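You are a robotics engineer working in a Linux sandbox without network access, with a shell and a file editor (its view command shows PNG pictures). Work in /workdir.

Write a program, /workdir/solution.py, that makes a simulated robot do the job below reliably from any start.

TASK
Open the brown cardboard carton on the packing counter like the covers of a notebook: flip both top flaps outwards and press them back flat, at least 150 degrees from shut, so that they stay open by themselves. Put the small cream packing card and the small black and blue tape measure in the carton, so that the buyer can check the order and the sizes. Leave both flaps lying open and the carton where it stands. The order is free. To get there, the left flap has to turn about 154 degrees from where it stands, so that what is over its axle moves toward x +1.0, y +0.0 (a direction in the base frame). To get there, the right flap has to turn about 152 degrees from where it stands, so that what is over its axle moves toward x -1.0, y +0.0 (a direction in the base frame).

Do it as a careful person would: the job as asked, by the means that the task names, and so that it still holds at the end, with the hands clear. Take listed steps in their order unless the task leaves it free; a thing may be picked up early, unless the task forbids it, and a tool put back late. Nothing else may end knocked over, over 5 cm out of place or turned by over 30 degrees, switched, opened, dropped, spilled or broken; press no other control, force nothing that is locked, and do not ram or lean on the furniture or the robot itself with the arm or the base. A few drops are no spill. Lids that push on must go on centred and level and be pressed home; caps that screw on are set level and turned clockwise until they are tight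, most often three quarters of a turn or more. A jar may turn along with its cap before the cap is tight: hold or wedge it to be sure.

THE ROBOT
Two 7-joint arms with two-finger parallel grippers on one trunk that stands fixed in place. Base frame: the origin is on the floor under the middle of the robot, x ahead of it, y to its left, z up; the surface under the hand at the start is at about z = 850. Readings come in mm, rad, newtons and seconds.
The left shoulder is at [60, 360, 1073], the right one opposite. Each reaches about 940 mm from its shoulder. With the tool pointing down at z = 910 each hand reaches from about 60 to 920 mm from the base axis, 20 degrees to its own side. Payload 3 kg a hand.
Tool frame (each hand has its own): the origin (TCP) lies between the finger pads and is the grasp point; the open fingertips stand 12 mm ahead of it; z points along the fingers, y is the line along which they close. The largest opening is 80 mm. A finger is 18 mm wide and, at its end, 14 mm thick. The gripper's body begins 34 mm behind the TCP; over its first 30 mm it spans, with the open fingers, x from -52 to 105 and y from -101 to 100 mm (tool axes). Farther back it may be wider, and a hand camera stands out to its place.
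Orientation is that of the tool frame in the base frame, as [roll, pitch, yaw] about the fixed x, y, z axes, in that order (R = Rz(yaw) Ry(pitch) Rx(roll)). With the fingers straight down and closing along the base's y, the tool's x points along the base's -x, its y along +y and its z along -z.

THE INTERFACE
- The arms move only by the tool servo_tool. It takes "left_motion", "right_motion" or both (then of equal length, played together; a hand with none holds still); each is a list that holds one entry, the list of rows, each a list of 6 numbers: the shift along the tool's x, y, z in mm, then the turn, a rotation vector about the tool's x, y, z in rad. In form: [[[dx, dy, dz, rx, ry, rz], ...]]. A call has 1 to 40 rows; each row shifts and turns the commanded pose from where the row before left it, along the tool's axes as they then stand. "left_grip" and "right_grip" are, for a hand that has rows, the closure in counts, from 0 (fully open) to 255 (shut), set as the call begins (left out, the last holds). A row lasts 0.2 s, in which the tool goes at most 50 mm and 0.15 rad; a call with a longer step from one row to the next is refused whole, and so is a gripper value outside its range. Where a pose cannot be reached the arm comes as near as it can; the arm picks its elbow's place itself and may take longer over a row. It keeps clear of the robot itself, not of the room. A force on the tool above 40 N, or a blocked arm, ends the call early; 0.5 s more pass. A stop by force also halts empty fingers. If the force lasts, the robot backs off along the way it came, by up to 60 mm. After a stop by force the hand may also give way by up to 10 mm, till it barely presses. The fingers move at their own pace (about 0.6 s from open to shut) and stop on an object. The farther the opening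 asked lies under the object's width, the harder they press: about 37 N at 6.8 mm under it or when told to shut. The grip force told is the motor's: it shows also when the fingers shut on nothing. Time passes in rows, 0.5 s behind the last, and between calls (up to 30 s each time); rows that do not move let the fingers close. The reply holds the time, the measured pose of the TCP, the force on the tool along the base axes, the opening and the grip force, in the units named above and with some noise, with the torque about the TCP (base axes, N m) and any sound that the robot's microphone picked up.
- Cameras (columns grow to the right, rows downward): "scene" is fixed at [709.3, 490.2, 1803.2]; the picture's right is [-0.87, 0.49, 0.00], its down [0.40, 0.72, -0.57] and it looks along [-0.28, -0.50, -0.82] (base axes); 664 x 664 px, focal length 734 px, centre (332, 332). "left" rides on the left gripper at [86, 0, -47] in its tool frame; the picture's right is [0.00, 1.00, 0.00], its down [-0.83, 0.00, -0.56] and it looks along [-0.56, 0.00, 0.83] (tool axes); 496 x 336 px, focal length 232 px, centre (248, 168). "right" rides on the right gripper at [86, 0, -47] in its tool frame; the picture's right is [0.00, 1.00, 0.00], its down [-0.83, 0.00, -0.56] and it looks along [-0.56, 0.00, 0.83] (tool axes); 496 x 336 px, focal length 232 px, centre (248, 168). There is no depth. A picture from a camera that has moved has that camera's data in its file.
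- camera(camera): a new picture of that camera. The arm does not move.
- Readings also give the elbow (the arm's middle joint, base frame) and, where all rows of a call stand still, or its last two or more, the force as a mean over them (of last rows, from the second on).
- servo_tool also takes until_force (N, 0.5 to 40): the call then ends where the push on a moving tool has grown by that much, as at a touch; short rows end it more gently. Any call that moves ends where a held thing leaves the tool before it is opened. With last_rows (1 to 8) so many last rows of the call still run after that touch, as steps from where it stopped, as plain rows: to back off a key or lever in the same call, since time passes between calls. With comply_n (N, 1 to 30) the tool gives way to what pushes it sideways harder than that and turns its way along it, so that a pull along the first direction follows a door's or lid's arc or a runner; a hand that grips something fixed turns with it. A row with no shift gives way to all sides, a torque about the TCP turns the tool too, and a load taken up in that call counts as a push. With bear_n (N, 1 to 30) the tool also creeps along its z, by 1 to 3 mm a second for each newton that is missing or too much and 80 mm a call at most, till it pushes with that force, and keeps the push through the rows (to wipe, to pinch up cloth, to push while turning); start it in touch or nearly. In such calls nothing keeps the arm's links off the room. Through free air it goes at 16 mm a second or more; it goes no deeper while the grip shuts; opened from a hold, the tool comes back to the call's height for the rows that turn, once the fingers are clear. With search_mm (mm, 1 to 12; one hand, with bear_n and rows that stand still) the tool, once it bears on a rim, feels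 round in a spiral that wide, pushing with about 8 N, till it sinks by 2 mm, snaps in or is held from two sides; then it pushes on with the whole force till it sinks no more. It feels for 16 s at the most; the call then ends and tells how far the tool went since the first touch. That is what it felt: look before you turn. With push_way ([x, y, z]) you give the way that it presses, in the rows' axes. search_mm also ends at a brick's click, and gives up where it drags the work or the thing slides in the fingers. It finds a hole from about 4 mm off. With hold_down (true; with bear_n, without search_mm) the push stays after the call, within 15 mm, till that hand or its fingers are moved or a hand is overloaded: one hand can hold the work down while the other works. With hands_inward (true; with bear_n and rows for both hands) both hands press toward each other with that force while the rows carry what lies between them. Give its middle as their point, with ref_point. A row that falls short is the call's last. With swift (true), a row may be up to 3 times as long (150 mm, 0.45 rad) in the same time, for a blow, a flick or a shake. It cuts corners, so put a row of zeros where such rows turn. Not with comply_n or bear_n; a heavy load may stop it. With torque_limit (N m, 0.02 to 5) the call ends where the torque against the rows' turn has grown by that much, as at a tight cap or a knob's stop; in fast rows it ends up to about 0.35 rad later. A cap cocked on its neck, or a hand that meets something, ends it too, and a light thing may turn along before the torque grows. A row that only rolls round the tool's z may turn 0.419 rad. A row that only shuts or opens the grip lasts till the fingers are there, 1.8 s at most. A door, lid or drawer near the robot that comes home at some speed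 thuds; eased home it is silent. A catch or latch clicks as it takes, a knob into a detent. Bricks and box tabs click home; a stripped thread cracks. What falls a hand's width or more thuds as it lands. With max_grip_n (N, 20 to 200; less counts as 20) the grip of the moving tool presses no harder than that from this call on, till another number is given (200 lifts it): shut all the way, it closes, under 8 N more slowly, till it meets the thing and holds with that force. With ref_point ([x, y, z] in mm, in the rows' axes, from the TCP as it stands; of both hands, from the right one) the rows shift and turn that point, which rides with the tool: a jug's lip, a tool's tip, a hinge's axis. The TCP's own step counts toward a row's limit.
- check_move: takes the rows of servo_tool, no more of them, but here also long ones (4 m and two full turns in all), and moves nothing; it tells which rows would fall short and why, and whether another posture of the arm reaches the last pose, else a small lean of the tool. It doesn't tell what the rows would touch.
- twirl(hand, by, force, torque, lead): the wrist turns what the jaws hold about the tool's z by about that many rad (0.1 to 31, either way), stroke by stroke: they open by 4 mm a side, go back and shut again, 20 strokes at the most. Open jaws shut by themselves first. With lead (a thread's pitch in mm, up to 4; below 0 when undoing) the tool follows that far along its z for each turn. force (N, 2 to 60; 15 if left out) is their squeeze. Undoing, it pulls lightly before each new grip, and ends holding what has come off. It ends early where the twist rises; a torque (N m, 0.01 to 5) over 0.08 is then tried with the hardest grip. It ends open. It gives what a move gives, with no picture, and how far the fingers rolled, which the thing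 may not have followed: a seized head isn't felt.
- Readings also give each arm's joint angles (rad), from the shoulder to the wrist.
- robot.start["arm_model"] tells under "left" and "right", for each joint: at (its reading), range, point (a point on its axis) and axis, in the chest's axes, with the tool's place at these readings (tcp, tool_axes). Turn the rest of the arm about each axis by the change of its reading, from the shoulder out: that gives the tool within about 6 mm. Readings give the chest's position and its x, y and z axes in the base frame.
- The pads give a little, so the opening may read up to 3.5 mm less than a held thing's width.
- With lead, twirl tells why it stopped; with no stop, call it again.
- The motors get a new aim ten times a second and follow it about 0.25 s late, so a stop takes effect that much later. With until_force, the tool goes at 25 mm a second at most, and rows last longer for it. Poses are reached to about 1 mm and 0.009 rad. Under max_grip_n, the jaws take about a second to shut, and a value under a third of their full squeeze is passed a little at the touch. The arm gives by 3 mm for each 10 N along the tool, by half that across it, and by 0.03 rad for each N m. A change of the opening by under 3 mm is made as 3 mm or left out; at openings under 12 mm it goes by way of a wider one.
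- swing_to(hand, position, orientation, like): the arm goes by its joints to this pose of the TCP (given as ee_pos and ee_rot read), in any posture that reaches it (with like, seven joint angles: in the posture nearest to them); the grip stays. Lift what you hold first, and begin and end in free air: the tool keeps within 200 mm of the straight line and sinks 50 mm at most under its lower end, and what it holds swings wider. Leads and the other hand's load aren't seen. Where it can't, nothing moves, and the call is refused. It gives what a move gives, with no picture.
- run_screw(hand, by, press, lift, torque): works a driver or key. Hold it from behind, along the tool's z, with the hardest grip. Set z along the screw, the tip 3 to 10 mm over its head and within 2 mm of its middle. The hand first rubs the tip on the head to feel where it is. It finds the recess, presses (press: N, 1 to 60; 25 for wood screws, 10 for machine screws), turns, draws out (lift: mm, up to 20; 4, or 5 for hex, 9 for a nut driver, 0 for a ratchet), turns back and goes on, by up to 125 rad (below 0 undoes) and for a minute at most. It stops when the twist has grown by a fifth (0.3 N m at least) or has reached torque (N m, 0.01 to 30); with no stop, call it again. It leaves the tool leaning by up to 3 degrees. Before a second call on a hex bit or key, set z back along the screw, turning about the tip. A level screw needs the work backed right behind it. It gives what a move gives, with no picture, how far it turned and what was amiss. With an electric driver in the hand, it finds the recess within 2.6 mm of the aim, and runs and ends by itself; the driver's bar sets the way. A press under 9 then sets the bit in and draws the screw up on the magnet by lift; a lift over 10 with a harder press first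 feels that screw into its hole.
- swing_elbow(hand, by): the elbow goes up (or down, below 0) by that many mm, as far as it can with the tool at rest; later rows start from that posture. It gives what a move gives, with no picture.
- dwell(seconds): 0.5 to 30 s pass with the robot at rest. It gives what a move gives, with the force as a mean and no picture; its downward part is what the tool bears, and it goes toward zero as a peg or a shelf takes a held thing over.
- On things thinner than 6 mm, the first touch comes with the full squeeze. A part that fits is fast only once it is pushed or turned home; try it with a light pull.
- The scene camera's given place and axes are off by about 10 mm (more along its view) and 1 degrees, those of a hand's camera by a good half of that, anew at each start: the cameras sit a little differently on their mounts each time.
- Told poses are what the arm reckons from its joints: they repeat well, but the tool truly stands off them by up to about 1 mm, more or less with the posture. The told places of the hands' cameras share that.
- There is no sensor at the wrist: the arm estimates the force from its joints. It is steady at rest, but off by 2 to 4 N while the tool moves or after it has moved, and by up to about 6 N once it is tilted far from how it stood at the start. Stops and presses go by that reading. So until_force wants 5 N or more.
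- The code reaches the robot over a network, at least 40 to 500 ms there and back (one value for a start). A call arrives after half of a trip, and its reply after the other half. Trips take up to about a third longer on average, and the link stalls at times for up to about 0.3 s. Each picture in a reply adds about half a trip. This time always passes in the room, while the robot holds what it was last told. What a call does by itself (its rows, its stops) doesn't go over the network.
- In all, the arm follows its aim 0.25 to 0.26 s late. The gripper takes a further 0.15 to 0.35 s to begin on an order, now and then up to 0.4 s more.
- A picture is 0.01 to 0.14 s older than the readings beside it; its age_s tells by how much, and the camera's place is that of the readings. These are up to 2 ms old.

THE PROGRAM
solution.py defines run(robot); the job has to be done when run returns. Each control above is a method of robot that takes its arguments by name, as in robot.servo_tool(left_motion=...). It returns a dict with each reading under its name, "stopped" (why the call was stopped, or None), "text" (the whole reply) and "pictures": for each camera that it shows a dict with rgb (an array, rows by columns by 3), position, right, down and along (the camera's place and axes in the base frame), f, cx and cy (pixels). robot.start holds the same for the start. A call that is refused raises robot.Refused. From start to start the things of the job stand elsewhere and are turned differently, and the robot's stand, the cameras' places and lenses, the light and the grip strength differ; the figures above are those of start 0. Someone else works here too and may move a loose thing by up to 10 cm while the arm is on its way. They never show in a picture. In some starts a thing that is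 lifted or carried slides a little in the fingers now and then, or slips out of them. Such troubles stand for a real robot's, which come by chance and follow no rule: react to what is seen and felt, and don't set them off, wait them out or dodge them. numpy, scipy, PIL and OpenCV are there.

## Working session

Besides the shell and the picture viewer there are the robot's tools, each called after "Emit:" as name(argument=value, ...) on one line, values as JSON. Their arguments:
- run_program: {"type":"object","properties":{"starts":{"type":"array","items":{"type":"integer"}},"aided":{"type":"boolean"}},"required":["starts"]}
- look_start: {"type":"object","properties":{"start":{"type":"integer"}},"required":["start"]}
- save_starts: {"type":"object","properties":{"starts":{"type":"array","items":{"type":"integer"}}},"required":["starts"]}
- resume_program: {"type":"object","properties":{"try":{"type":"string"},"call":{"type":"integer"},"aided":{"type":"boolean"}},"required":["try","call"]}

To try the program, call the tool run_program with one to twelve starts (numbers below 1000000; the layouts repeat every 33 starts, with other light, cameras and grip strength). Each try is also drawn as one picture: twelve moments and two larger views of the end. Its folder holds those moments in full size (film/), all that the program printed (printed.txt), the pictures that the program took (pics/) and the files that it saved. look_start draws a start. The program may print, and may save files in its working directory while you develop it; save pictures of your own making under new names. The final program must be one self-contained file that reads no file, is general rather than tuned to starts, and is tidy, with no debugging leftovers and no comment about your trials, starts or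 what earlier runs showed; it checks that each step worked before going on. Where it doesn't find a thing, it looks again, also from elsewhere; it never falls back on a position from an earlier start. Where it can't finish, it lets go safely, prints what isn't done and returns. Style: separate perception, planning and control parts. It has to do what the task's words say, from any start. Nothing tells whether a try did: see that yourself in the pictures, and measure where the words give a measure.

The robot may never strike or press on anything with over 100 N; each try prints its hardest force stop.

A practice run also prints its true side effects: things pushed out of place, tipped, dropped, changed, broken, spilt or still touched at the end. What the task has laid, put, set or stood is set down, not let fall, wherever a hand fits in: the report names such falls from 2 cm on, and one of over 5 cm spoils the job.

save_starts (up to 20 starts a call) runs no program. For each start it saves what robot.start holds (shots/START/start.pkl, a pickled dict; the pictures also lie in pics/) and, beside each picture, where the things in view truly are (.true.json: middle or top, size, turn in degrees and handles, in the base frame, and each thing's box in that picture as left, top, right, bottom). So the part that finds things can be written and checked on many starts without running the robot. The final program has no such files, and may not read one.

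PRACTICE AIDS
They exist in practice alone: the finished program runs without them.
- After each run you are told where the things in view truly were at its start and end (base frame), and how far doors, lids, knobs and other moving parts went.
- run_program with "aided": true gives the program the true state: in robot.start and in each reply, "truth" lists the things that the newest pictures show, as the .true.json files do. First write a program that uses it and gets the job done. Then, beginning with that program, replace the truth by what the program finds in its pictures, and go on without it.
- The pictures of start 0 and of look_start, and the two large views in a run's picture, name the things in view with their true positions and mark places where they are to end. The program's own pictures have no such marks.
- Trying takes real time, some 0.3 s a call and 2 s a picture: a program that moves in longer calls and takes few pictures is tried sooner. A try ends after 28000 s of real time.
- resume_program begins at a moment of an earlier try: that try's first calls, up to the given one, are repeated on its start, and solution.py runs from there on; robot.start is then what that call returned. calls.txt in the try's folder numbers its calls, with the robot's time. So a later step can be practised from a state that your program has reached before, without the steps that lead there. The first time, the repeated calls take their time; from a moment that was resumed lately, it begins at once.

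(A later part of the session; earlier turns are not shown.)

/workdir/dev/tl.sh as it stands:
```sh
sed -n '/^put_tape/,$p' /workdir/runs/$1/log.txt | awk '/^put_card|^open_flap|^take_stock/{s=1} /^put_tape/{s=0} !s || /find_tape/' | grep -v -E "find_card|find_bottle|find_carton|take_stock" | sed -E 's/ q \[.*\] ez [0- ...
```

Emit:
run_program(starts=[364,334,352,346,382,340])

```text
start 364: the program ran to its end; ended at 342 s after 167 calls; force stops 0; side effects: none; picture: runs/088_start364/film.png
truly, at the start (base frame, mm): left flap middle [599.0, 110.0, 952.0], turned to 10.8 degrees (shut 0.0, open 170.0); right flap middle [475.0, 102.0, 954.0], turned to 12.9 degrees (shut 0.0, open 170.0); packing card middle [410.0, -320.0, 850.0], turned -90.0 degrees; unsealed red-marked Brivenn t-shirt carton middle [537.0, 106.0, 895.0], turned -176.0 degrees; tape measure middle [332.0, 261.0, 883.0], turned 47.0 degrees; bagged t-shirt middle [535.0, 104.0, 917.0]; lid middle [800.0, 200.0, 1060.0], turned -90.0 degrees; rubber stamp middle [580.0, -230.0, 889.0], turned -90.0 degrees; bagged t-shirt middle [536.0, 107.0, 892.0]; bagged t-shirt middle [537.0, 109.0, 867.0]; water bottle middle [800.0, 200.0, 956.0], turned -90.0 degrees; ink pad middle [760.0, -220.0, 858.0], turned -90.0 degrees; tape dispenser middle [810.0, -20.0, 886.0], turned -90.0 degrees; tumbler middle [800.0, 320.0, 896.0], turned -90.0 degrees; iron plug middle [885.0, 540.0, 1050.0], turned -90.0 degrees; pen pot middle [810.0, 460.0, 899.0], turned -90.0 degrees
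truly, at the end (base frame, mm): left flap middle [710.0, 115.0, 951.0], turned to 169.8 degrees (shut 0.0, open 170.0); right flap middle [360.0, 98.0, 955.0], turned to 166.0 degrees (shut 0.0, open 170.0); packing card middle [510.0, -61.0, 889.0], turned 3.0 degrees; unsealed red-marked Brivenn t-shirt carton middle [535.0, 106.0, 895.0], turned -177.0 degrees; tape measure middle [527.0, 269.0, 887.0], turned 3.0 degrees; rubber stamp middle [580.0, -230.0, 889.0], turned -90.0 degrees
truly, parts that move: left flap turns from 0 (shut) to 170 (open) degrees: 10.8 at the start, 10.7 to 169.8 on the way, 169.8 at the end; right flap turns from 0 (shut) to 170 (open) degrees: 12.9 at the start, -0 to 166 on the way, 166 at the end; cash box key turns from 0 (shut) to 90 (open) degrees: 0 at the start, 0 to 0 on the way, 0 at the end; cash box lid turns from 0 (shut) to 105 (open) degrees: -0 at the start, -0 to -0 on the way, -0 at the end; iron heat dial turns from 0 (shut) to 270 (open) degrees: 0 at the start, 0 to 0 on the way, 0 at the end; top packing counter drawer slides from 0 (shut) to 488 (open) mm: 0 at the start, 0 to 0 on the way, 0 at the end
Done.

start 334: the program ran to its end; ended at 329 s after 214 calls; force stops 0; side effects: none; picture: runs/088_start334/film.png
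truly, at the start (base frame, mm): left flap middle [596.0, 57.0, 952.0], turned to 10.8 degrees (shut 0.0, open 170.0); right flap middle [472.0, 63.0, 954.0], turned to 12.9 degrees (shut 0.0, open 170.0); packing card middle [410.0, -420.0, 850.0], turned -90.0 degrees; unsealed red-marked Brivenn t-shirt carton middle [534.0, 60.0, 895.0], turned 177.0 degrees; tape measure middle [344.0, 210.0, 883.0], turned 18.0 degrees; lid middle [800.0, 100.0, 1060.0], turned -90.0 degrees; bagged t-shirt middle [532.0, 58.0, 917.0]; iron plug middle [885.0, 440.0, 1050.0], turned -90.0 degrees; bagged t-shirt middle [533.0, 61.0, 892.0]; rubber stamp middle [580.0, -330.0, 889.0], turned -90.0 degrees; pen pot middle [810.0, 360.0, 899.0], turned -90.0 degrees; bagged t-shirt middle [534.0, 63.0, 867.0]; tumbler middle [800.0, 220.0, 896.0], turned -90.0 degrees; water bottle middle [800.0, 100.0, 956.0], turned -90.0 degrees; iron cord middle [824.0, 475.0, 901.0]; handkerchief middle [479.0, 582.0, 863.0], its own corners [[654.0, 398.0, 865.0], [658.0, 735.0, 862.0], [323.0, 752.0, 864.0], [319.0, 415.0, 863.0]], 100% lying open
truly, at the end (base frame, mm): left flap middle [709.0, 50.0, 954.0], turned to 166.6 degrees (shut 0.0, open 170.0); right flap middle [360.0, 71.0, 955.0], turned to 166.3 degrees (shut 0.0, open 170.0); packing card middle [530.0, -105.0, 889.0], turned -4.0 degrees; unsealed red-marked Brivenn t-shirt carton middle [534.0, 61.0, 895.0], turned 176.0 degrees; tape measure middle [544.0, 223.0, 887.0], turned -3.0 degrees; rubber stamp middle [580.0, -330.0, 889.0], turned -90.0 degrees
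truly, parts that move: left flap turns from 0 (shut) to 170 (open) degrees: 10.8 at the start, 10 to 167 on the way, 166.6 at the end; right flap turns from 0 (shut) to 170 (open) degrees: 12.9 at the start, -0 to 166.3 on the way, 166.3 at the end; cash box key turns from 0 (shut) to 90 (open) degrees: 0 at the start, 0 to 0 on the way, 0 at the end; cash box lid turns from 0 (shut) to 105 (open) degrees: -0 at the start, -0 to -0 on the way, -0 at the end; iron heat dial turns from 0 (shut) to 270 (open) degrees: 0 at the start, 0 to 0 on the way, 0 at the end; top packing counter drawer slides from 0 (shut) to 488 (open) mm: 0 at the start, 0 to 0 on the way, 0 at the end
put the card in: the card is not where it was
put the card in: it has slipped out of the fingers
Done.

start 352: the program ran to its end; ended at 306 s after 159 calls; force stops 0; side effects: none; picture: runs/088_start352/film.png
truly, at the start (base frame, mm): left flap middle [668.0, 113.0, 952.0], turned to 10.8 degrees (shut 0.0, open 170.0); right flap middle [552.0, 159.0, 954.0], turned to 12.9 degrees (shut 0.0, open 170.0); packing card middle [460.0, -370.0, 850.0], turned -90.0 degrees; unsealed red-marked Brivenn t-shirt carton middle [610.0, 136.0, 895.0], turned 159.0 degrees; tape measure middle [385.0, 332.0, 883.0], turned 132.0 degrees; rubber stamp middle [630.0, -280.0, 889.0], turned -90.0 degrees; bagged t-shirt middle [608.0, 135.0, 917.0]; bagged t-shirt middle [610.0, 137.0, 892.0]; lid middle [850.0, 150.0, 1060.0], turned -90.0 degrees; bagged t-shirt middle [611.0, 139.0, 867.0]; ink pad middle [810.0, -270.0, 858.0], turned -90.0 degrees; tape dispenser middle [860.0, -70.0, 886.0], turned -90.0 degrees; handkerchief middle [529.0, 632.0, 863.0], its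 own corners [[704.0, 448.0, 865.0], [708.0, 784.0, 862.0], [373.0, 802.0, 864.0], [369.0, 465.0, 863.0]], 100% lying open; tabletop ironing board middle [530.0, 630.0, 856.0], turned 90.0 degrees
truly, at the end (base frame, mm): left flap middle [772.0, 72.0, 956.0], turned to 164.9 degrees (shut 0.0, open 170.0); right flap middle [447.0, 200.0, 955.0], turned to 166.1 degrees (shut 0.0, open 170.0); packing card middle [545.0, -16.0, 888.0], turned -21.0 degrees; unsealed red-marked Brivenn t-shirt carton middle [610.0, 136.0, 895.0], turned 159.0 degrees; tape measure middle [668.0, 285.0, 887.0], turned 158.0 degrees; rubber stamp middle [630.0, -280.0, 889.0], turned -90.0 degrees
truly, parts that move: left flap turns from 0 (shut) to 170 (open) degrees: 10.8 at the start, 10.8 to 165.1 on the way, 164.9 at the end; right flap turns from 0 (shut) to 170 (open) degrees: 12.9 at the start, 0 to 166.1 on the way, 166.1 at the end; iron heat dial turns from 0 (shut) to 270 (open) degrees: 0 at the start, 0 to 0 on the way, 0 at the end; top packing counter drawer slides from 0 (shut) to 488 (open) mm: 0 at the start, 0 to 0 on the way, 0 at the end; cash box key turns from 0 (shut) to 90 (open) degrees: 0 at the start, 0 to 0 on the way, 0 at the end; cash box lid turns from 0 (shut) to 105 (open) degrees: -0 at the start, -0 to -0 on the way, -0 at the end
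Done.

start 346: the program ran to its end; ended at 349 s after 164 calls; force stops 0; side effects: none; picture: runs/088_start346/film.png
truly, at the start (base frame, mm): left flap middle [641.0, 59.0, 952.0], turned to 10.8 degrees (shut 0.0, open 170.0); right flap middle [517.0, 59.0, 954.0], turned to 12.9 degrees (shut 0.0, open 170.0); packing card middle [460.0, -270.0, 850.0], turned -90.0 degrees; unsealed red-marked Brivenn t-shirt carton middle [579.0, 59.0, 895.0], turned -180.0 degrees; tape measure middle [406.0, 469.0, 883.0], turned 2.0 degrees; rubber stamp middle [630.0, -180.0, 889.0], turned -90.0 degrees; lid middle [850.0, 250.0, 1060.0], turned -90.0 degrees; bagged t-shirt middle [577.0, 57.0, 917.0]; cash box key middle [706.0, -409.0, 886.0], turned to 0.0 degrees (shut 0.0, open 90.0); bagged t-shirt middle [578.0, 60.0, 892.0]; ink pad middle [810.0, -170.0, 858.0], turned -90.0 degrees; cash box lid middle [791.0, -410.0, 913.0], turned to -0.0 degrees (shut 0.0, open 105.0); bagged t-shirt middle [579.0, 62.0, 867.0]; calculator middle [470.0, -470.0, 860.0], turned -98.0 degrees; water bottle middle [850.0, 250.0, 956.0], turned -90.0 degrees; cash box middle [790.0, -410.0, 880.0], turned 90.0 degrees
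truly, at the end (base frame, mm): left flap middle [754.0, 61.0, 953.0], turned to 167.3 degrees (shut 0.0, open 170.0); right flap middle [404.0, 58.0, 952.0], turned to 168.7 degrees (shut 0.0, open 170.0); packing card middle [548.0, -106.0, 888.0], turned 0.0 degrees; unsealed red-marked Brivenn t-shirt carton middle [579.0, 59.0, 895.0], turned -180.0 degrees; tape measure middle [579.0, 221.0, 887.0], turned -180.0 degrees; lid middle [850.0, 250.0, 1060.0], turned -90.0 degrees; rubber stamp middle [630.0, -180.0, 889.0], turned -90.0 degrees
truly, parts that move: left flap turns from 0 (shut) to 170 (open) degrees: 10.8 at the start, 2.9 to 167.3 on the way, 167.3 at the end; right flap turns from 0 (shut) to 170 (open) degrees: 12.9 at the start, 12.9 to 168.7 on the way, 168.7 at the end; cash box key turns from 0 (shut) to 90 (open) degrees: 0 at the start, 0 to 0 on the way, 0 at the end; cash box lid turns from 0 (shut) to 105 (open) degrees: -0 at the start, -0 to -0 on the way, -0 at the end; top packing counter drawer slides from 0 (shut) to 488 (open) mm: 0 at the start, 0 to 0 on the way, 0 at the end
put the tape measure in: it has slipped out of the fingers
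put the tape measure in: the tape is not where it was
put the tape measure in: it has slipped out of the fingers
Done.

start 382: the program ran to its end; ended at 218 s after 119 calls; force stops 0; side effects: none; picture: runs/088_start382/film.png
truly, at the start (base frame, mm): left flap middle [754.0, 123.0, 952.0], turned to 10.8 degrees (shut 0.0, open 170.0); right flap middle [633.0, 95.0, 954.0], turned to 12.9 degrees (shut 0.0, open 170.0); packing card middle [560.0, -320.0, 850.0], turned -90.0 degrees; unsealed red-marked Brivenn t-shirt carton middle [694.0, 109.0, 895.0], turned -167.0 degrees; tape measure middle [519.0, 442.0, 883.0], turned -16.0 degrees; bagged t-shirt middle [693.0, 107.0, 917.0]; rubber stamp middle [730.0, -230.0, 889.0], turned -90.0 degrees; bagged t-shirt middle [693.0, 110.0, 892.0]
truly, at the end (base frame, mm): left flap middle [862.0, 152.0, 951.0], turned to 169.5 degrees (shut 0.0, open 170.0); right flap middle [523.0, 67.0, 956.0], turned to 164.5 degrees (shut 0.0, open 170.0); packing card middle [730.0, -51.0, 888.0], turned 14.0 degrees; unsealed red-marked Brivenn t-shirt carton middle [692.0, 109.0, 895.0], turned -166.0 degrees; tape measure middle [653.0, 266.0, 887.0], turned 15.0 degrees
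truly, parts that move: left flap turns from 0 (shut) to 170 (open) degrees: 10.8 at the start, 10.8 to 169.5 on the way, 169.5 at the end; right flap turns from 0 (shut) to 170 (open) degrees: 12.9 at the start, 0.3 to 164.5 on the way, 164.5 at the end; top packing counter drawer slides from 0 (shut) to 488 (open) mm: 0 at the start, 0 to 0 on the way, 0 at the end; cash box key turns from 0 (shut) to 90 (open) degrees: 0 at the start, 0 to 0 on the way, 0 at the end; cash box lid turns from 0 (shut) to 105 (open) degrees: -0 at the start, -0 to -0 on the way, -0 at the end
Done.

start 340: the program ran to its end; ended at 389 s after 215 calls; force stops 0; side effects: none; picture: runs/088_start340/film.png
truly, at the start (base frame, mm): left flap middle [734.0, -36.0, 952.0], turned to 10.8 degrees (shut 0.0, open 170.0); right flap middle [610.0, -32.0, 954.0], turned to 12.9 degrees (shut 0.0, open 170.0); packing card middle [510.0, -420.0, 850.0], turned -90.0 degrees; unsealed red-marked Brivenn t-shirt carton middle [672.0, -34.0, 895.0], turned 178.0 degrees; tape measure middle [471.0, 300.0, 883.0], turned -10.0 degrees; bagged t-shirt middle [670.0, -36.0, 917.0]; bagged t-shirt middle [671.0, -33.0, 892.0]; rubber stamp middle [680.0, -330.0, 889.0], turned -90.0 degrees; lid middle [900.0, 100.0, 1060.0], turned -90.0 degrees
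truly, at the end (base frame, mm): left flap middle [840.0, -43.0, 952.0], turned to 169.2 degrees (shut 0.0, open 170.0); right flap middle [491.0, -25.0, 957.0], turned to 164.1 degrees (shut 0.0, open 170.0); packing card middle [637.0, -186.0, 892.0], turned -4.0 degrees; unsealed red-marked Brivenn t-shirt carton middle [665.0, -34.0, 895.0], turned 177.0 degrees; tape measure middle [674.0, 127.0, 887.0], turned -3.0 degrees; rubber stamp middle [680.0, -330.0, 889.0], turned -90.0 degrees
truly, parts that move: left flap turns from 0 (shut) to 170 (open) degrees: 10.8 at the start, 10.8 to 169.2 on the way, 169.2 at the end; right flap turns from 0 (shut) to 170 (open) degrees: 12.9 at the start, -0 to 164.1 on the way, 164.1 at the end; cash box key turns from 0 (shut) to 90 (open) degrees: 0 at the start, 0 to 0 on the way, 0 at the end; cash box lid turns from 0 (shut) to 105 (open) degrees: -0 at the start, -0 to -0 on the way, -0 at the end; top packing counter drawer slides from 0 (shut) to 488 (open) mm: 0 at the start, 0 to 0 on the way, 0 at the end
put the card in: the card is not where it was
put the card in: it has slipped out of the fingers
Done.
```

```bash
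cd /workdir; python3 dev/scan.py 088 | cut -c1-200 | head -60; sh dev/tl.sh 088_start346 | head -60
```

```text
088_start334 L4 F1r c34 r40 | Tr c363 r10 | F-1r c61 r20 | Tl c95 r10 | Cr c38 r6!the card is not where it was | Cr c68 r10!it has slipped out of the fi | Cr c128 r6
088_start340 L10 Bl c3 r33 | F1r c44 r40 | F-1r c102 r40 | Tl c83 r10 | Cr c34 r13!the card is not where it was | Cr c64 r21!it has slipped out of the fi | Cr c125 r8
088_start346 L16 F-1l c37 r40 | F1r c37 r40 | Tl c88 r10!it has slipped out of the fi | Tl c121 r13!the tape is not where it was | Tl c147 r7 chk1!it has slipped out of the fi | Tl c136 r1 | Cr c135 r
088_start352 L22 Bl c3 r36 | F1r c37 r40 | Tl c356 r35 | F-1l c36 r24 | Tl c77 r10 | Cr c134 r8
088_start364 L1 F1r c37 r40 | Tr c377 r10 | F-1l c60 r24 | Tl c92 r10 | Cr c130 r5
088_start382 L19 F1l c41 r34 | F-1l c92 r40 | Tl c148 r11 | Cr c173 r9 sw1
put_tape
 plan left [408.2 457.3 965.4] z [-0.02, 0.21, -0.98] cost 88 room 16 open 80 10.4s
 #47 120.9 l 14 [407. 456.9 965.4] F [-0.2, 0.4, -2.4] w 80.0 
 [14] find_tape 1 [406.9 470.7 883.5] 2 True 0.1s
 plan left [407.4 455.1 965.4] z [-0.01, 0.21, -0.98] cost 88 room 16 open 80 12.8s
 #50 129.7 l 1 [407.9 455.1 965.5] F [-1.1, 0.7, 1.6] w 80.0 
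 #51 133.5 l 6 [407.1 470.8 891.1] F [0.4, -1.1, 1.1] w 80.0 
 [15] find_tape 1 [406.8 470.5 883.5] 3 True 0.1s
 #53 136.6 l 3 [407.3 470.6 891.3] F [-3.0, 0.5, 1.1] w 71.4 
 plan left [406.9 470.7 904. ] z [-0.01, 0.21, -0.98] cost 33 room 11 open 80 1.0s
 #55 140.0 l 11 [466.1 470.4 966.6] F [0.1, 1.0, -1.1] w 71.4 
 plan left [ 578.6 218.3 1036. ] z [-0.0, 0.21, -0.98] cost 34 room 10 open 80 0.4s
 #57 143.5 l 16 [ 547.4 289.5 1057. ] F [0.6, 0.0, 0.4] w 21.4 STOP 12 the held thing left the tool; the commanded pose is no
 SETBACK it has slipped out of the fingers
 #59 146.8 l 10 [ 495.1 356.9 1294.6] F [-1.3, 0.6, -1.5] w 0.0 
 [17] find_tape 2 [511.7 276.7 883.5] 8 True 0.9s
put_tape
 plan left [509.7 292.1 965.4] z [0.03, -0.21, -0.98] cost 121 room 13 open 80 6.8s
 #63 158.4 l 26 [510. 292.8 965.1] F [0.5, 1.0, 1.5] w 80.0 
 [20] find_tape 1 [510.5 281.9 883.5] 8 True 0.2s
 plan left [508.3 297.4 965.4] z [0.03, -0.21, -0.98] cost 121 room 17 open 80 5.4s
 #66 162.8 l 1 [509. 297.2 965.1] F [0.8, 0.9, -0.4] w 80.0 
 #67 166.6 l 5 [509.8 281.8 892.8] F [-0.5, 0.9, 0.8] w 80.0 
 [21] find_tape 1 None 0.3s
 SETBACK the tape is not where it was
 #69 169.5 l 7 [509.2 286.4 971.2] F [-1.0, 1.2, 0.7] w 80.0 
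 #71 175.8 l 26 [ 496.7 356.7 1295.3] F [-1.5, -0.9, 0.3] w 80.0 
 #72 178.2 l 3 [ 496.7 356.7 1295.1] F [-1.5, -1.1, 0.2] w 0.0 
 [23] find_tape 2 [511.8 276.1 883.5] 6 True 0.8s
put_tape
 plan left [509.2 301.6 966.5] z [0.03, -0.34, -0.94] cost 147 room 14 open 80 4.2s
 #76 188.9 l 26 [509. 302.1 965.5] F [-0.3, 0.8, -1.0] w 79.6 
 [26] find_tape 1 [510.2 283.1 883.5] 6 True 0.5s
 plan left [507.7 308.6 966.5] z [0.03, -0.34, -0.94] cost 147 room 21 open 80 5.5s
 #79 193.4 l 1 [507.9 308.6 966.9] F [0.4, -0.3, 1.6] w 79.6 
 #80 197.2 l 6 [510.7 283.1 896. ] F [0.8, 1.4, -0.7] w 79.6 
 [27] find_tape 1 None 0.3s
 #82 200.8 l 3 [510.4 283.6 896.1] F [-1.0, -0.9, -1.0] w 69.4 
 plan left [510.2 283.1 908. ] z [0.03, -0.34, -0.94] cost 0 room 21 open 80 1.0s
 #84 203.1 l 6 [507.3 308.7 966.1] F [0.8, -2.4, -1.5] w 69.4 
 check row 3: joint 7 at its end (1 is at the shoulder); short by 15.0 mm and 0.401 rad; another 
 plan left [ 578.6 218.4 1040. ] z [-0.0, 0.34, -0.94] cost 42 room 7 open 80 1.6s
 #87 206.2 l 32 [ 519.8 293.8 1056.3] F [0.3, -0.8, 1.1] w 0.8 STOP 8 the held thing left the tool; the commanded pose is now
 SETBACK it has slipped out of the fingers
 #89 211.9 l 22 [ 495.7 356.7 1294.5] F [0.3, 0.5, 0.1] w 0.0 
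 [29] find_tape 2 [530.2 301.6 883.5] 148 True 0.7s
put_tape
 plan left [543.9 323.3 966.5] z [-0.18, -0.29, -0.94] cost 135 room 1 open 80 4.0s
 #93 220.7 l 18 [544.8 324.1 966.2] F [0.6, -0.8, -1.5] w 80.0 
 [32] find_tape 1 [529.5 303.4 883.5] 150 True 0.4s
 plan left [542.3 325.6 966.5] z [-0.17, -0.3, -0.94] cost 136 room 3 open 80 5.6s
 #96 225.2 l 1 [542.6 325.3 967.3] F [-0.3, -1.5, 0.3] w 80.0 
 #97 229.0 l 6 [529.1 302.7 895.5] F [-1.7, -0.9, 1.4] w 80.0 
 [33] find_tape 1 [529.6 303.2 883.5] 151 True 0.3s
 #99 232.2 l 3 [529.1 303. 895.6] F [-1.7, -0.7, 1.4] w 69.8 
 plan left [529.5 303.4 908. ] z [-0.17, -0.3, -0.94] cost 0 room 3 open 80 0.3s
 #101 234.6 l 6 [542.2 325.3 966. ] F [-2.1, -0.8, -2.6] w 69.8 
 plan left [ 578.6 218.4 1040. ] z [-0.0, 0.34, -0.94] cost 38 room 7 open 80 0.4s
 #103 241.5 l 29 [ 579.1 218.8 1040.9] F [-0.8, 0.6, -1.0] w 69.8 
 #104 246.7 l 22 [579.4 223.7 939.1] F [0.6, 0.4, -2.5] w 69.8 
```

```bash
cd /workdir; for s in 334 340; do echo == $s; sed -n '/^put_card/,$p' runs/088_start$s/log.txt | sed -E 's/ q \[.*\] ez [0-9.]+//; s/stopped in row/STOP/; s/\((left|right) hand\): //; s/  +/ /g' | grep -v -E "find_tape|find_bottle|find_carton" | cut -c1-120 | grep -B7 -A2 SETBACK; done
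```

```text
== 334
 #96 170.5 r 14 [ 428. -418.3 968.8] F [-1.2, -0.1, 2.5] w 79.6 
 [27] find_card 1 [ 411.1 -419.9 850.5] 0 0.0s
 plan right [ 429.5 -419.9 968.4] z [-0.26, -0.0, -0.97] cost 16 room 39 open 80 1.0s
 #99 171.9 r 1 [ 429.9 -420.3 967.9] F [-2.4, -0.3, 1.7] w 79.6 
 #100 173.3 r 4 [ 429.3 -419.5 883.8] F [-1.2, -0.3, 0.4] w 79.6 
 #101 174.7 r 4 [ 429.4 -419.7 868.3] F [-1.2, -0.4, 1.5] w 79.6 
 [28] find_card 1 None 0.1s
 SETBACK the card is not where it was
 #103 177.1 r 7 [ 435.1 -419.8 947.5] F [-1.3, 0.2, -0.4] w 79.6 
 #105 180.6 r 14 [ 450.2 -237.3 1294.8] F [-2.0, -1.3, -1.1] w 79.6 
--
 #137 225.7 r 15 [ 298.1 -509.6 868.6] F [-0.9, -1.8, 2.1] w 79.9 
 #138 227.3 r 5 [ 297.8 -510.3 891. ] F [-0.3, -0.6, 2.4] w 79.9 
 #139 229.1 r 3 [ 297.8 -510.3 891.7] F [0.3, -1.3, 4.6] w 0.2 
 #140 230.1 r 2 [ 304.1 -509.9 905.6] F [-1.7, -0.8, 0.3] w 0.2 
 #142 232.6 r 5 [ 396.9 -510.8 966.6] F [-0.7, 0.7, 3.2] w 0.2 
 plan right [ 504.5 62. 1060. ] z [-0.04, 0.91, -0.42] cost 0 room 40 open 0 0.5s
 #144 235.4 r 24 [ 437.4 -294.6 1058.2] F [-0.5, -0.8, 1.5] w 0.0 STOP 11 the held thing left the tool; the commanded po
 SETBACK it has slipped out of the fingers
 #146 240.4 r 18 [ 451.5 -235.7 1294.4] F [-2.2, 0.2, 0.3] w 0.0 
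take_stock
== 340
 #88 213.3 r 14 [ 531.8 -420. 969. ] F [1.0, 0.3, -3.7] w 79.9 
 [27] find_card 1 [ 509.5 -419.3 850.5] 0 0.0s
 plan right [ 531.7 -419.3 969.4] z [-0.5, -0.0, -0.87] cost 0 room 18 open 80 0.7s
 #91 214.8 r 1 [ 531.3 -418.6 969.1] F [1.4, 0.0, -3.2] w 79.9 
 #92 216.2 r 4 [ 531.5 -419.8 885.2] F [1.7, -0.9, 0.5] w 79.9 
 #93 217.6 r 4 [ 531.6 -419.8 869.3] F [1.3, -0.7, 1.7] w 79.9 
 [28] find_card 1 None 0.1s
 SETBACK the card is not where it was
 #95 219.9 r 7 [ 541.1 -419.8 946.5] F [2.1, -0.4, -2.5] w 79.9 
 #97 223.4 r 14 [ 530.2 -330.7 1297.9] F [2.4, 0.1, 0.0] w 79.9 
--
 #141 285.9 r 14 [ 395.3 -508.3 868.8] F [2.3, -0.4, -1.5] w 79.4 
 #142 287.6 r 5 [ 395.2 -508.3 891. ] F [3.3, 2.6, -2.1] w 79.4 
 #143 290.0 r 3 [ 395.1 -508.4 891. ] F [3.5, 2.6, -2.0] w 0.2 
 #144 291.0 r 2 [ 402.7 -508.8 906.9] F [3.1, 0.9, -1.5] w 0.2 
 #146 292.9 r 5 [ 495.2 -506.5 966.2] F [3.0, 0.7, -1.0] w 0.2 
 plan right [ 634.8 -32.3 1060. ] z [0.37, 0.79, -0.5] cost 0 room 40 open 0 0.3s
 #148 295.4 r 23 [ 543.8 -339.8 1025.7] F [0.8, -0.2, -3.0] w 0.0 STOP 10 the held thing left the tool; the commanded po
 SETBACK it has slipped out of the fingers
 #150 300.5 r 22 [ 530.5 -330.5 1298.3] F [2.4, -0.7, 0.6] w 0.0 
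take_stock
```

```bash
cd /workdir; sed -n '288,352p' dev/src/20_plan.py; cat dev/src/12_room.py
```

```text
        up = max(underside - 8, BOARD / 2 + heel) if beside_flap else SHIRTS - HINGE + heel
        dip, hook = (out - 9, up), (out + (underside - up) * np.tan(HOOK_LEAN) + 3, up)
    else:
        dip, hook = polar(FLAP_WIDTH + 8, angle - deg(20)), polar(80, angle - deg(20))
    radius, first = np.hypot(*hook), np.arctan2(hook[1], -hook[0])
    turned = np.array([part for part in (3, 6, 10, 15, 20, 26, *range(35, 170, 12)) if first + deg(part) < deg(153)])
    radii = radius - np.maximum(np.interp(turned, (0, 10, 25, 45, 90), (0, 0.5, 4, 12, radius - 80)), 0)
    leans = np.minimum(np.interp(turned, (0, 30), (HOOK_LEAN, FLAT_LEAN)),
                       np.interp(turned, (70, 110), (swing_lean, FLAT_LEAN)))
    swing = [pose(*polar(r, first + deg(part)), lean) for r, part, lean in zip(radii, turned, leans)]
    wait = pose(dip[0], dip[1] + 125, swing_lean - deg(15))
    down, flat = pose(*dip, HOOK_LEAN), pose(75, 29, FLAT_LEAN)
    return [[wait], [down.shifted(35 * UP)], [down], [pose(*hook, HOOK_LEAN)], swing, [flat], [flat.shifted(90 * UP)]]


def flap_plans(scene, side):
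    points = obstacles(scene, carton=False)
    for offset, lean in itertools.product((0, -35, 35, -70, 70, -105, 105, -135, 135), SWING_LEANS):
        legs = flap_legs(scene.carton, side, offset, lean)
        room = clearance(scene, points, [pose for leg in legs for pose in leg], SHUT)
        for hand in HANDS:
            cost = 0.3 * abs(offset) + max(0, abs(offset) - 105) + 130 * (FLAT_LEAN - lean)
            yield Plan(hand, legs, SHUT, cost + 30 * twist_strain(legs[0][0], scene.shoulders[hand]), room)


def tape_grasps(scene):
    """Wait above the tape measure, and come down with the fingers on both sides of it, or at both of its ends.

    The farthest leans, forward and back, are for standing it up if it lies.
    """
    tape, points = scene.tape, obstacles(scene, tape=False)
    if tape.upright:
        grips = [(0, TAPE_THICKNESS, height, 2 * (height - 46)) for height in (46, 52, 58, 63)]
        grips += [(1, TAPE_LENGTH, height, 4 * (height - 42)) for height in (42, 46, 50)]
        leans = deg([0, 12, 20, -20, 35, 50])
    else:
        grips, leans = [(0, TAPE_HEIGHT, 17, 0), (1, TAPE_LENGTH, 19, 40)], deg([0, 20, -25, 35, 55])
    for (quarter, width, height, cost), half, lean in itertools.product(grips, (0, 1), leans):
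        axes = leaning(heading(tape.yaw + quarter * np.pi / 2 + half * np.pi), lean)
        grasp, opening = Pose(at_height(tape.middle, tape.level + height), axes), min(WIDE, width + 22)
        legs = [[grasp.shifted(-75 * axes[:, 2])], [grasp]]
        room = clearance(scene, points, [legs[0][0], grasp], opening)
        for hand in HANDS:
            twist = twist_strain(grasp, scene.shoulders[hand])
            yield Plan(hand, legs, opening, cost + 60 * abs(lean) + 15 * twist, room)


def tape_lifts(scene, pick, load):
    """Raise the held tape measure: the way the hand came, or inward from the counter's edge while it is still low."""
    def risk(pose):
        return 4 * max(0, scene.edge + EDGE_MARGIN - pose.position[0])

    points, grasp = obstacles(scene, tape=False), pick.legs[1][0]
    lifted = grasp.shifted(12 * UP)
    yield Plan(pick.hand, [[lifted], [pick.start]], pick.opening, risk(pick.start), pick.room)
    for shift in itertools.product(range(0, 91, 15), range(-100, 101, 50), (15, 30)) if risk(pick.start) else ():
        way = [grasp.shifted(np.array(shift)), grasp.shifted(at_height(shift, 75))]
        room = clearance(scene, points, [lifted] + way, pick.opening, load)
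        yield Plan(pick.hand, [[lifted], way], pick.opening, risk(way[0]) + np.abs(shift) @ [0.3, 0.5, 1], room)


def end_costs(scene):
    """The ends of the open carton that the tape measure may take, and what each adds to the card's cost."""
    if min(scene.carton.angle(-1), scene.carton.angle(1)) < FLAP_OPEN:
        return {}
def find_counter(views):
    """The x of the counter's front edge and of the wall behind it, or None."""
    pitch = 2.0
    grid = level_grid((150, -650), (1250, 500), pitch, TOP)
    steps, ridges = [], []
    for view in views:
        pixels = view.project(grid)
        seen = ndimage.minimum_filter1d(sample(view.clear, pixels), 15, axis=0) > 0.99
        level = np.log(sample(view.colour.mean(2), pixels) + 0.1)
        step = ndimage.gaussian_filter1d(level, 1.0, axis=0, order=1)
        ridge = ndimage.gaussian_filter1d(level, 2.0, axis=0, order=2)
        steps.append(np.where(seen, np.clip(step, -0.03, 0.03), np.nan))
        ridges.append(np.where(seen, np.clip(ridge, -0.004, 0.004), np.nan))
    x = grid[:, 0, 0]

    def profile(images):
        stack = np.concatenate(images, axis=1)
        return np.nansum(stack, axis=1) / (np.isfinite(stack).sum(1) + 100)

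    front = profile(steps) * (x < 650)
    if front.max() < 0.008:
        return None
    near = np.abs(x - x[front.argmax()]) <= 3 * pitch
    edge = np.average(x[near], weights=np.maximum(front[near] - 0.5 * front.max(), 0))
    return edge, x[np.argmax(profile(ridges) * (x > edge + 400))]


def agreement(views, images, grid):
    """How well the fine detail of the images matches at each point of a level grid."""
    total, own, count = 0.0, 0.0, 0.0
    for view, image in zip(views, images):
        pixels = view.project(grid)
        seen = cv2.blur(sample(view.clear, pixels), (9, 9)) > 0.99
        detail = sample(image, pixels)
        detail -= cv2.blur(detail, (7, 7))
        detail *= (seen / np.sqrt(cv2.blur((detail ** 2).sum(2), (7, 7)) + 0.02 ** 2))[..., None]
        total, own, count = total + detail, own + (detail ** 2).sum(2), count + seen
    shared = cv2.blur((total ** 2).sum(2) - own, (7, 7)) / np.maximum(count * (count - 1), 1)
    return np.where(count >= 3, shared - 0.6 / np.maximum(count, 1), 0).astype(np.float32)


def find_clutter(views, edge, wall):
    """Points on what stands on the counter: where the views agree, and most see nothing better along their rays."""
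    pitch, low = 3.0, np.array([edge + 10, -750])
    floor = np.array([(x, y, TOP) for x in (edge - 250, edge + 4) for y in (-250, 250)])
    views = [view.without([floor + (view.position[1] + y) * LEFT for y in (-450, 0, 450)]) for view in views]
    grids = [level_grid(low, (wall - 20, 800), pitch, z) for z in TOP + np.arange(0, 250, 8.0)]
    light_and_hue = np.array([[0.33, 0.7], [0.33, 0], [0.33, -0.7]], np.float32)
    images = [np.log(view.colour + 0.15) @ light_and_hue for view in views]
    scores = [agreement(views, images, grid) for grid in grids]
    points = np.concatenate([grid[score > 0.2] for grid, score in zip(grids, scores)])
    values = np.concatenate([score[score > 0.2] for score in scores])
    votes = np.zeros(len(points))
    for view in views:
        rows, columns = view.clear.shape
        pixels = np.mgrid[:columns:2, :rows:2].T
        best = np.max([sample(score, (view.on_level(pixels, grid[0, 0, 2])[..., 1::-1] - low[::-1]) / pitch)
                       for grid, score in zip(grids, scores)], axis=0)
        at = (view.project(points) / 2).T[::-1]
        rival = ndimage.map_coordinates(best * view.clear[::2, ::2], at, order=1)
        votes += (rival > 0) * np.where(values > 0.85 * rival, 1.0, -2.0)
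    points = points[(votes > 0) & (points[:, 2] > TOP + 10)]
    return points[cKDTree(points).query_ball_point(points, 14.0, return_length=True) >= 18]


def find_marks(views, edge, wall):
    """Points where most views show detail on the plain counter, as on things too low to count as clutter."""
    grid, count, marked = level_grid((edge + 14, -800), (wall - 20, 800), 3.0, TOP + 2), 0, 0
    for view in views:
        pixels = view.project(grid)
        seen = cv2.blur(sample(view.clear, pixels), (7, 7)) > 0.99
        slope = ndimage.gaussian_gradient_magnitude(np.log(sample(view.colour.mean(2), pixels) + 0.1), 1.0)
        count, marked = count + seen, marked + (seen & (slope > 0.025))
    return grid[::2, ::2][(marked > 0.65 * np.maximum(count, 2))[::2, ::2]]


def foreign(points, scene):
    """The points that belong to none of the things of the job."""
    other = np.any(np.abs(scene.carton.local(points)) > np.array([HALF_WIDTH, HALF_LENGTH]) + 22, axis=1)
    if scene.tape:
        other &= np.linalg.norm((points - scene.tape.middle)[:, :2], axis=1) > 52
    if scene.bottle:
        ahead, aside, _ = (points - scene.bottle.middle).T
        other &= np.hypot(np.minimum(ahead, 0), aside) > BOTTLE_RADIUS + 20     # what shows through it misleads
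    if scene.card:
        other &= scene.card.gaps(points) > 10
    return points[other]


def columns_under(points):
    tops = {}
    for x, y, z in points:
        cell = (round(x / 12) * 12, round(y / 12) * 12)
        tops[cell] = max(z, tops.get(cell, TOP))
    return np.array([(x, y, z) for (x, y), top in tops.items() for z in np.arange(top, TOP, -25)]).reshape(-1, 3)
```

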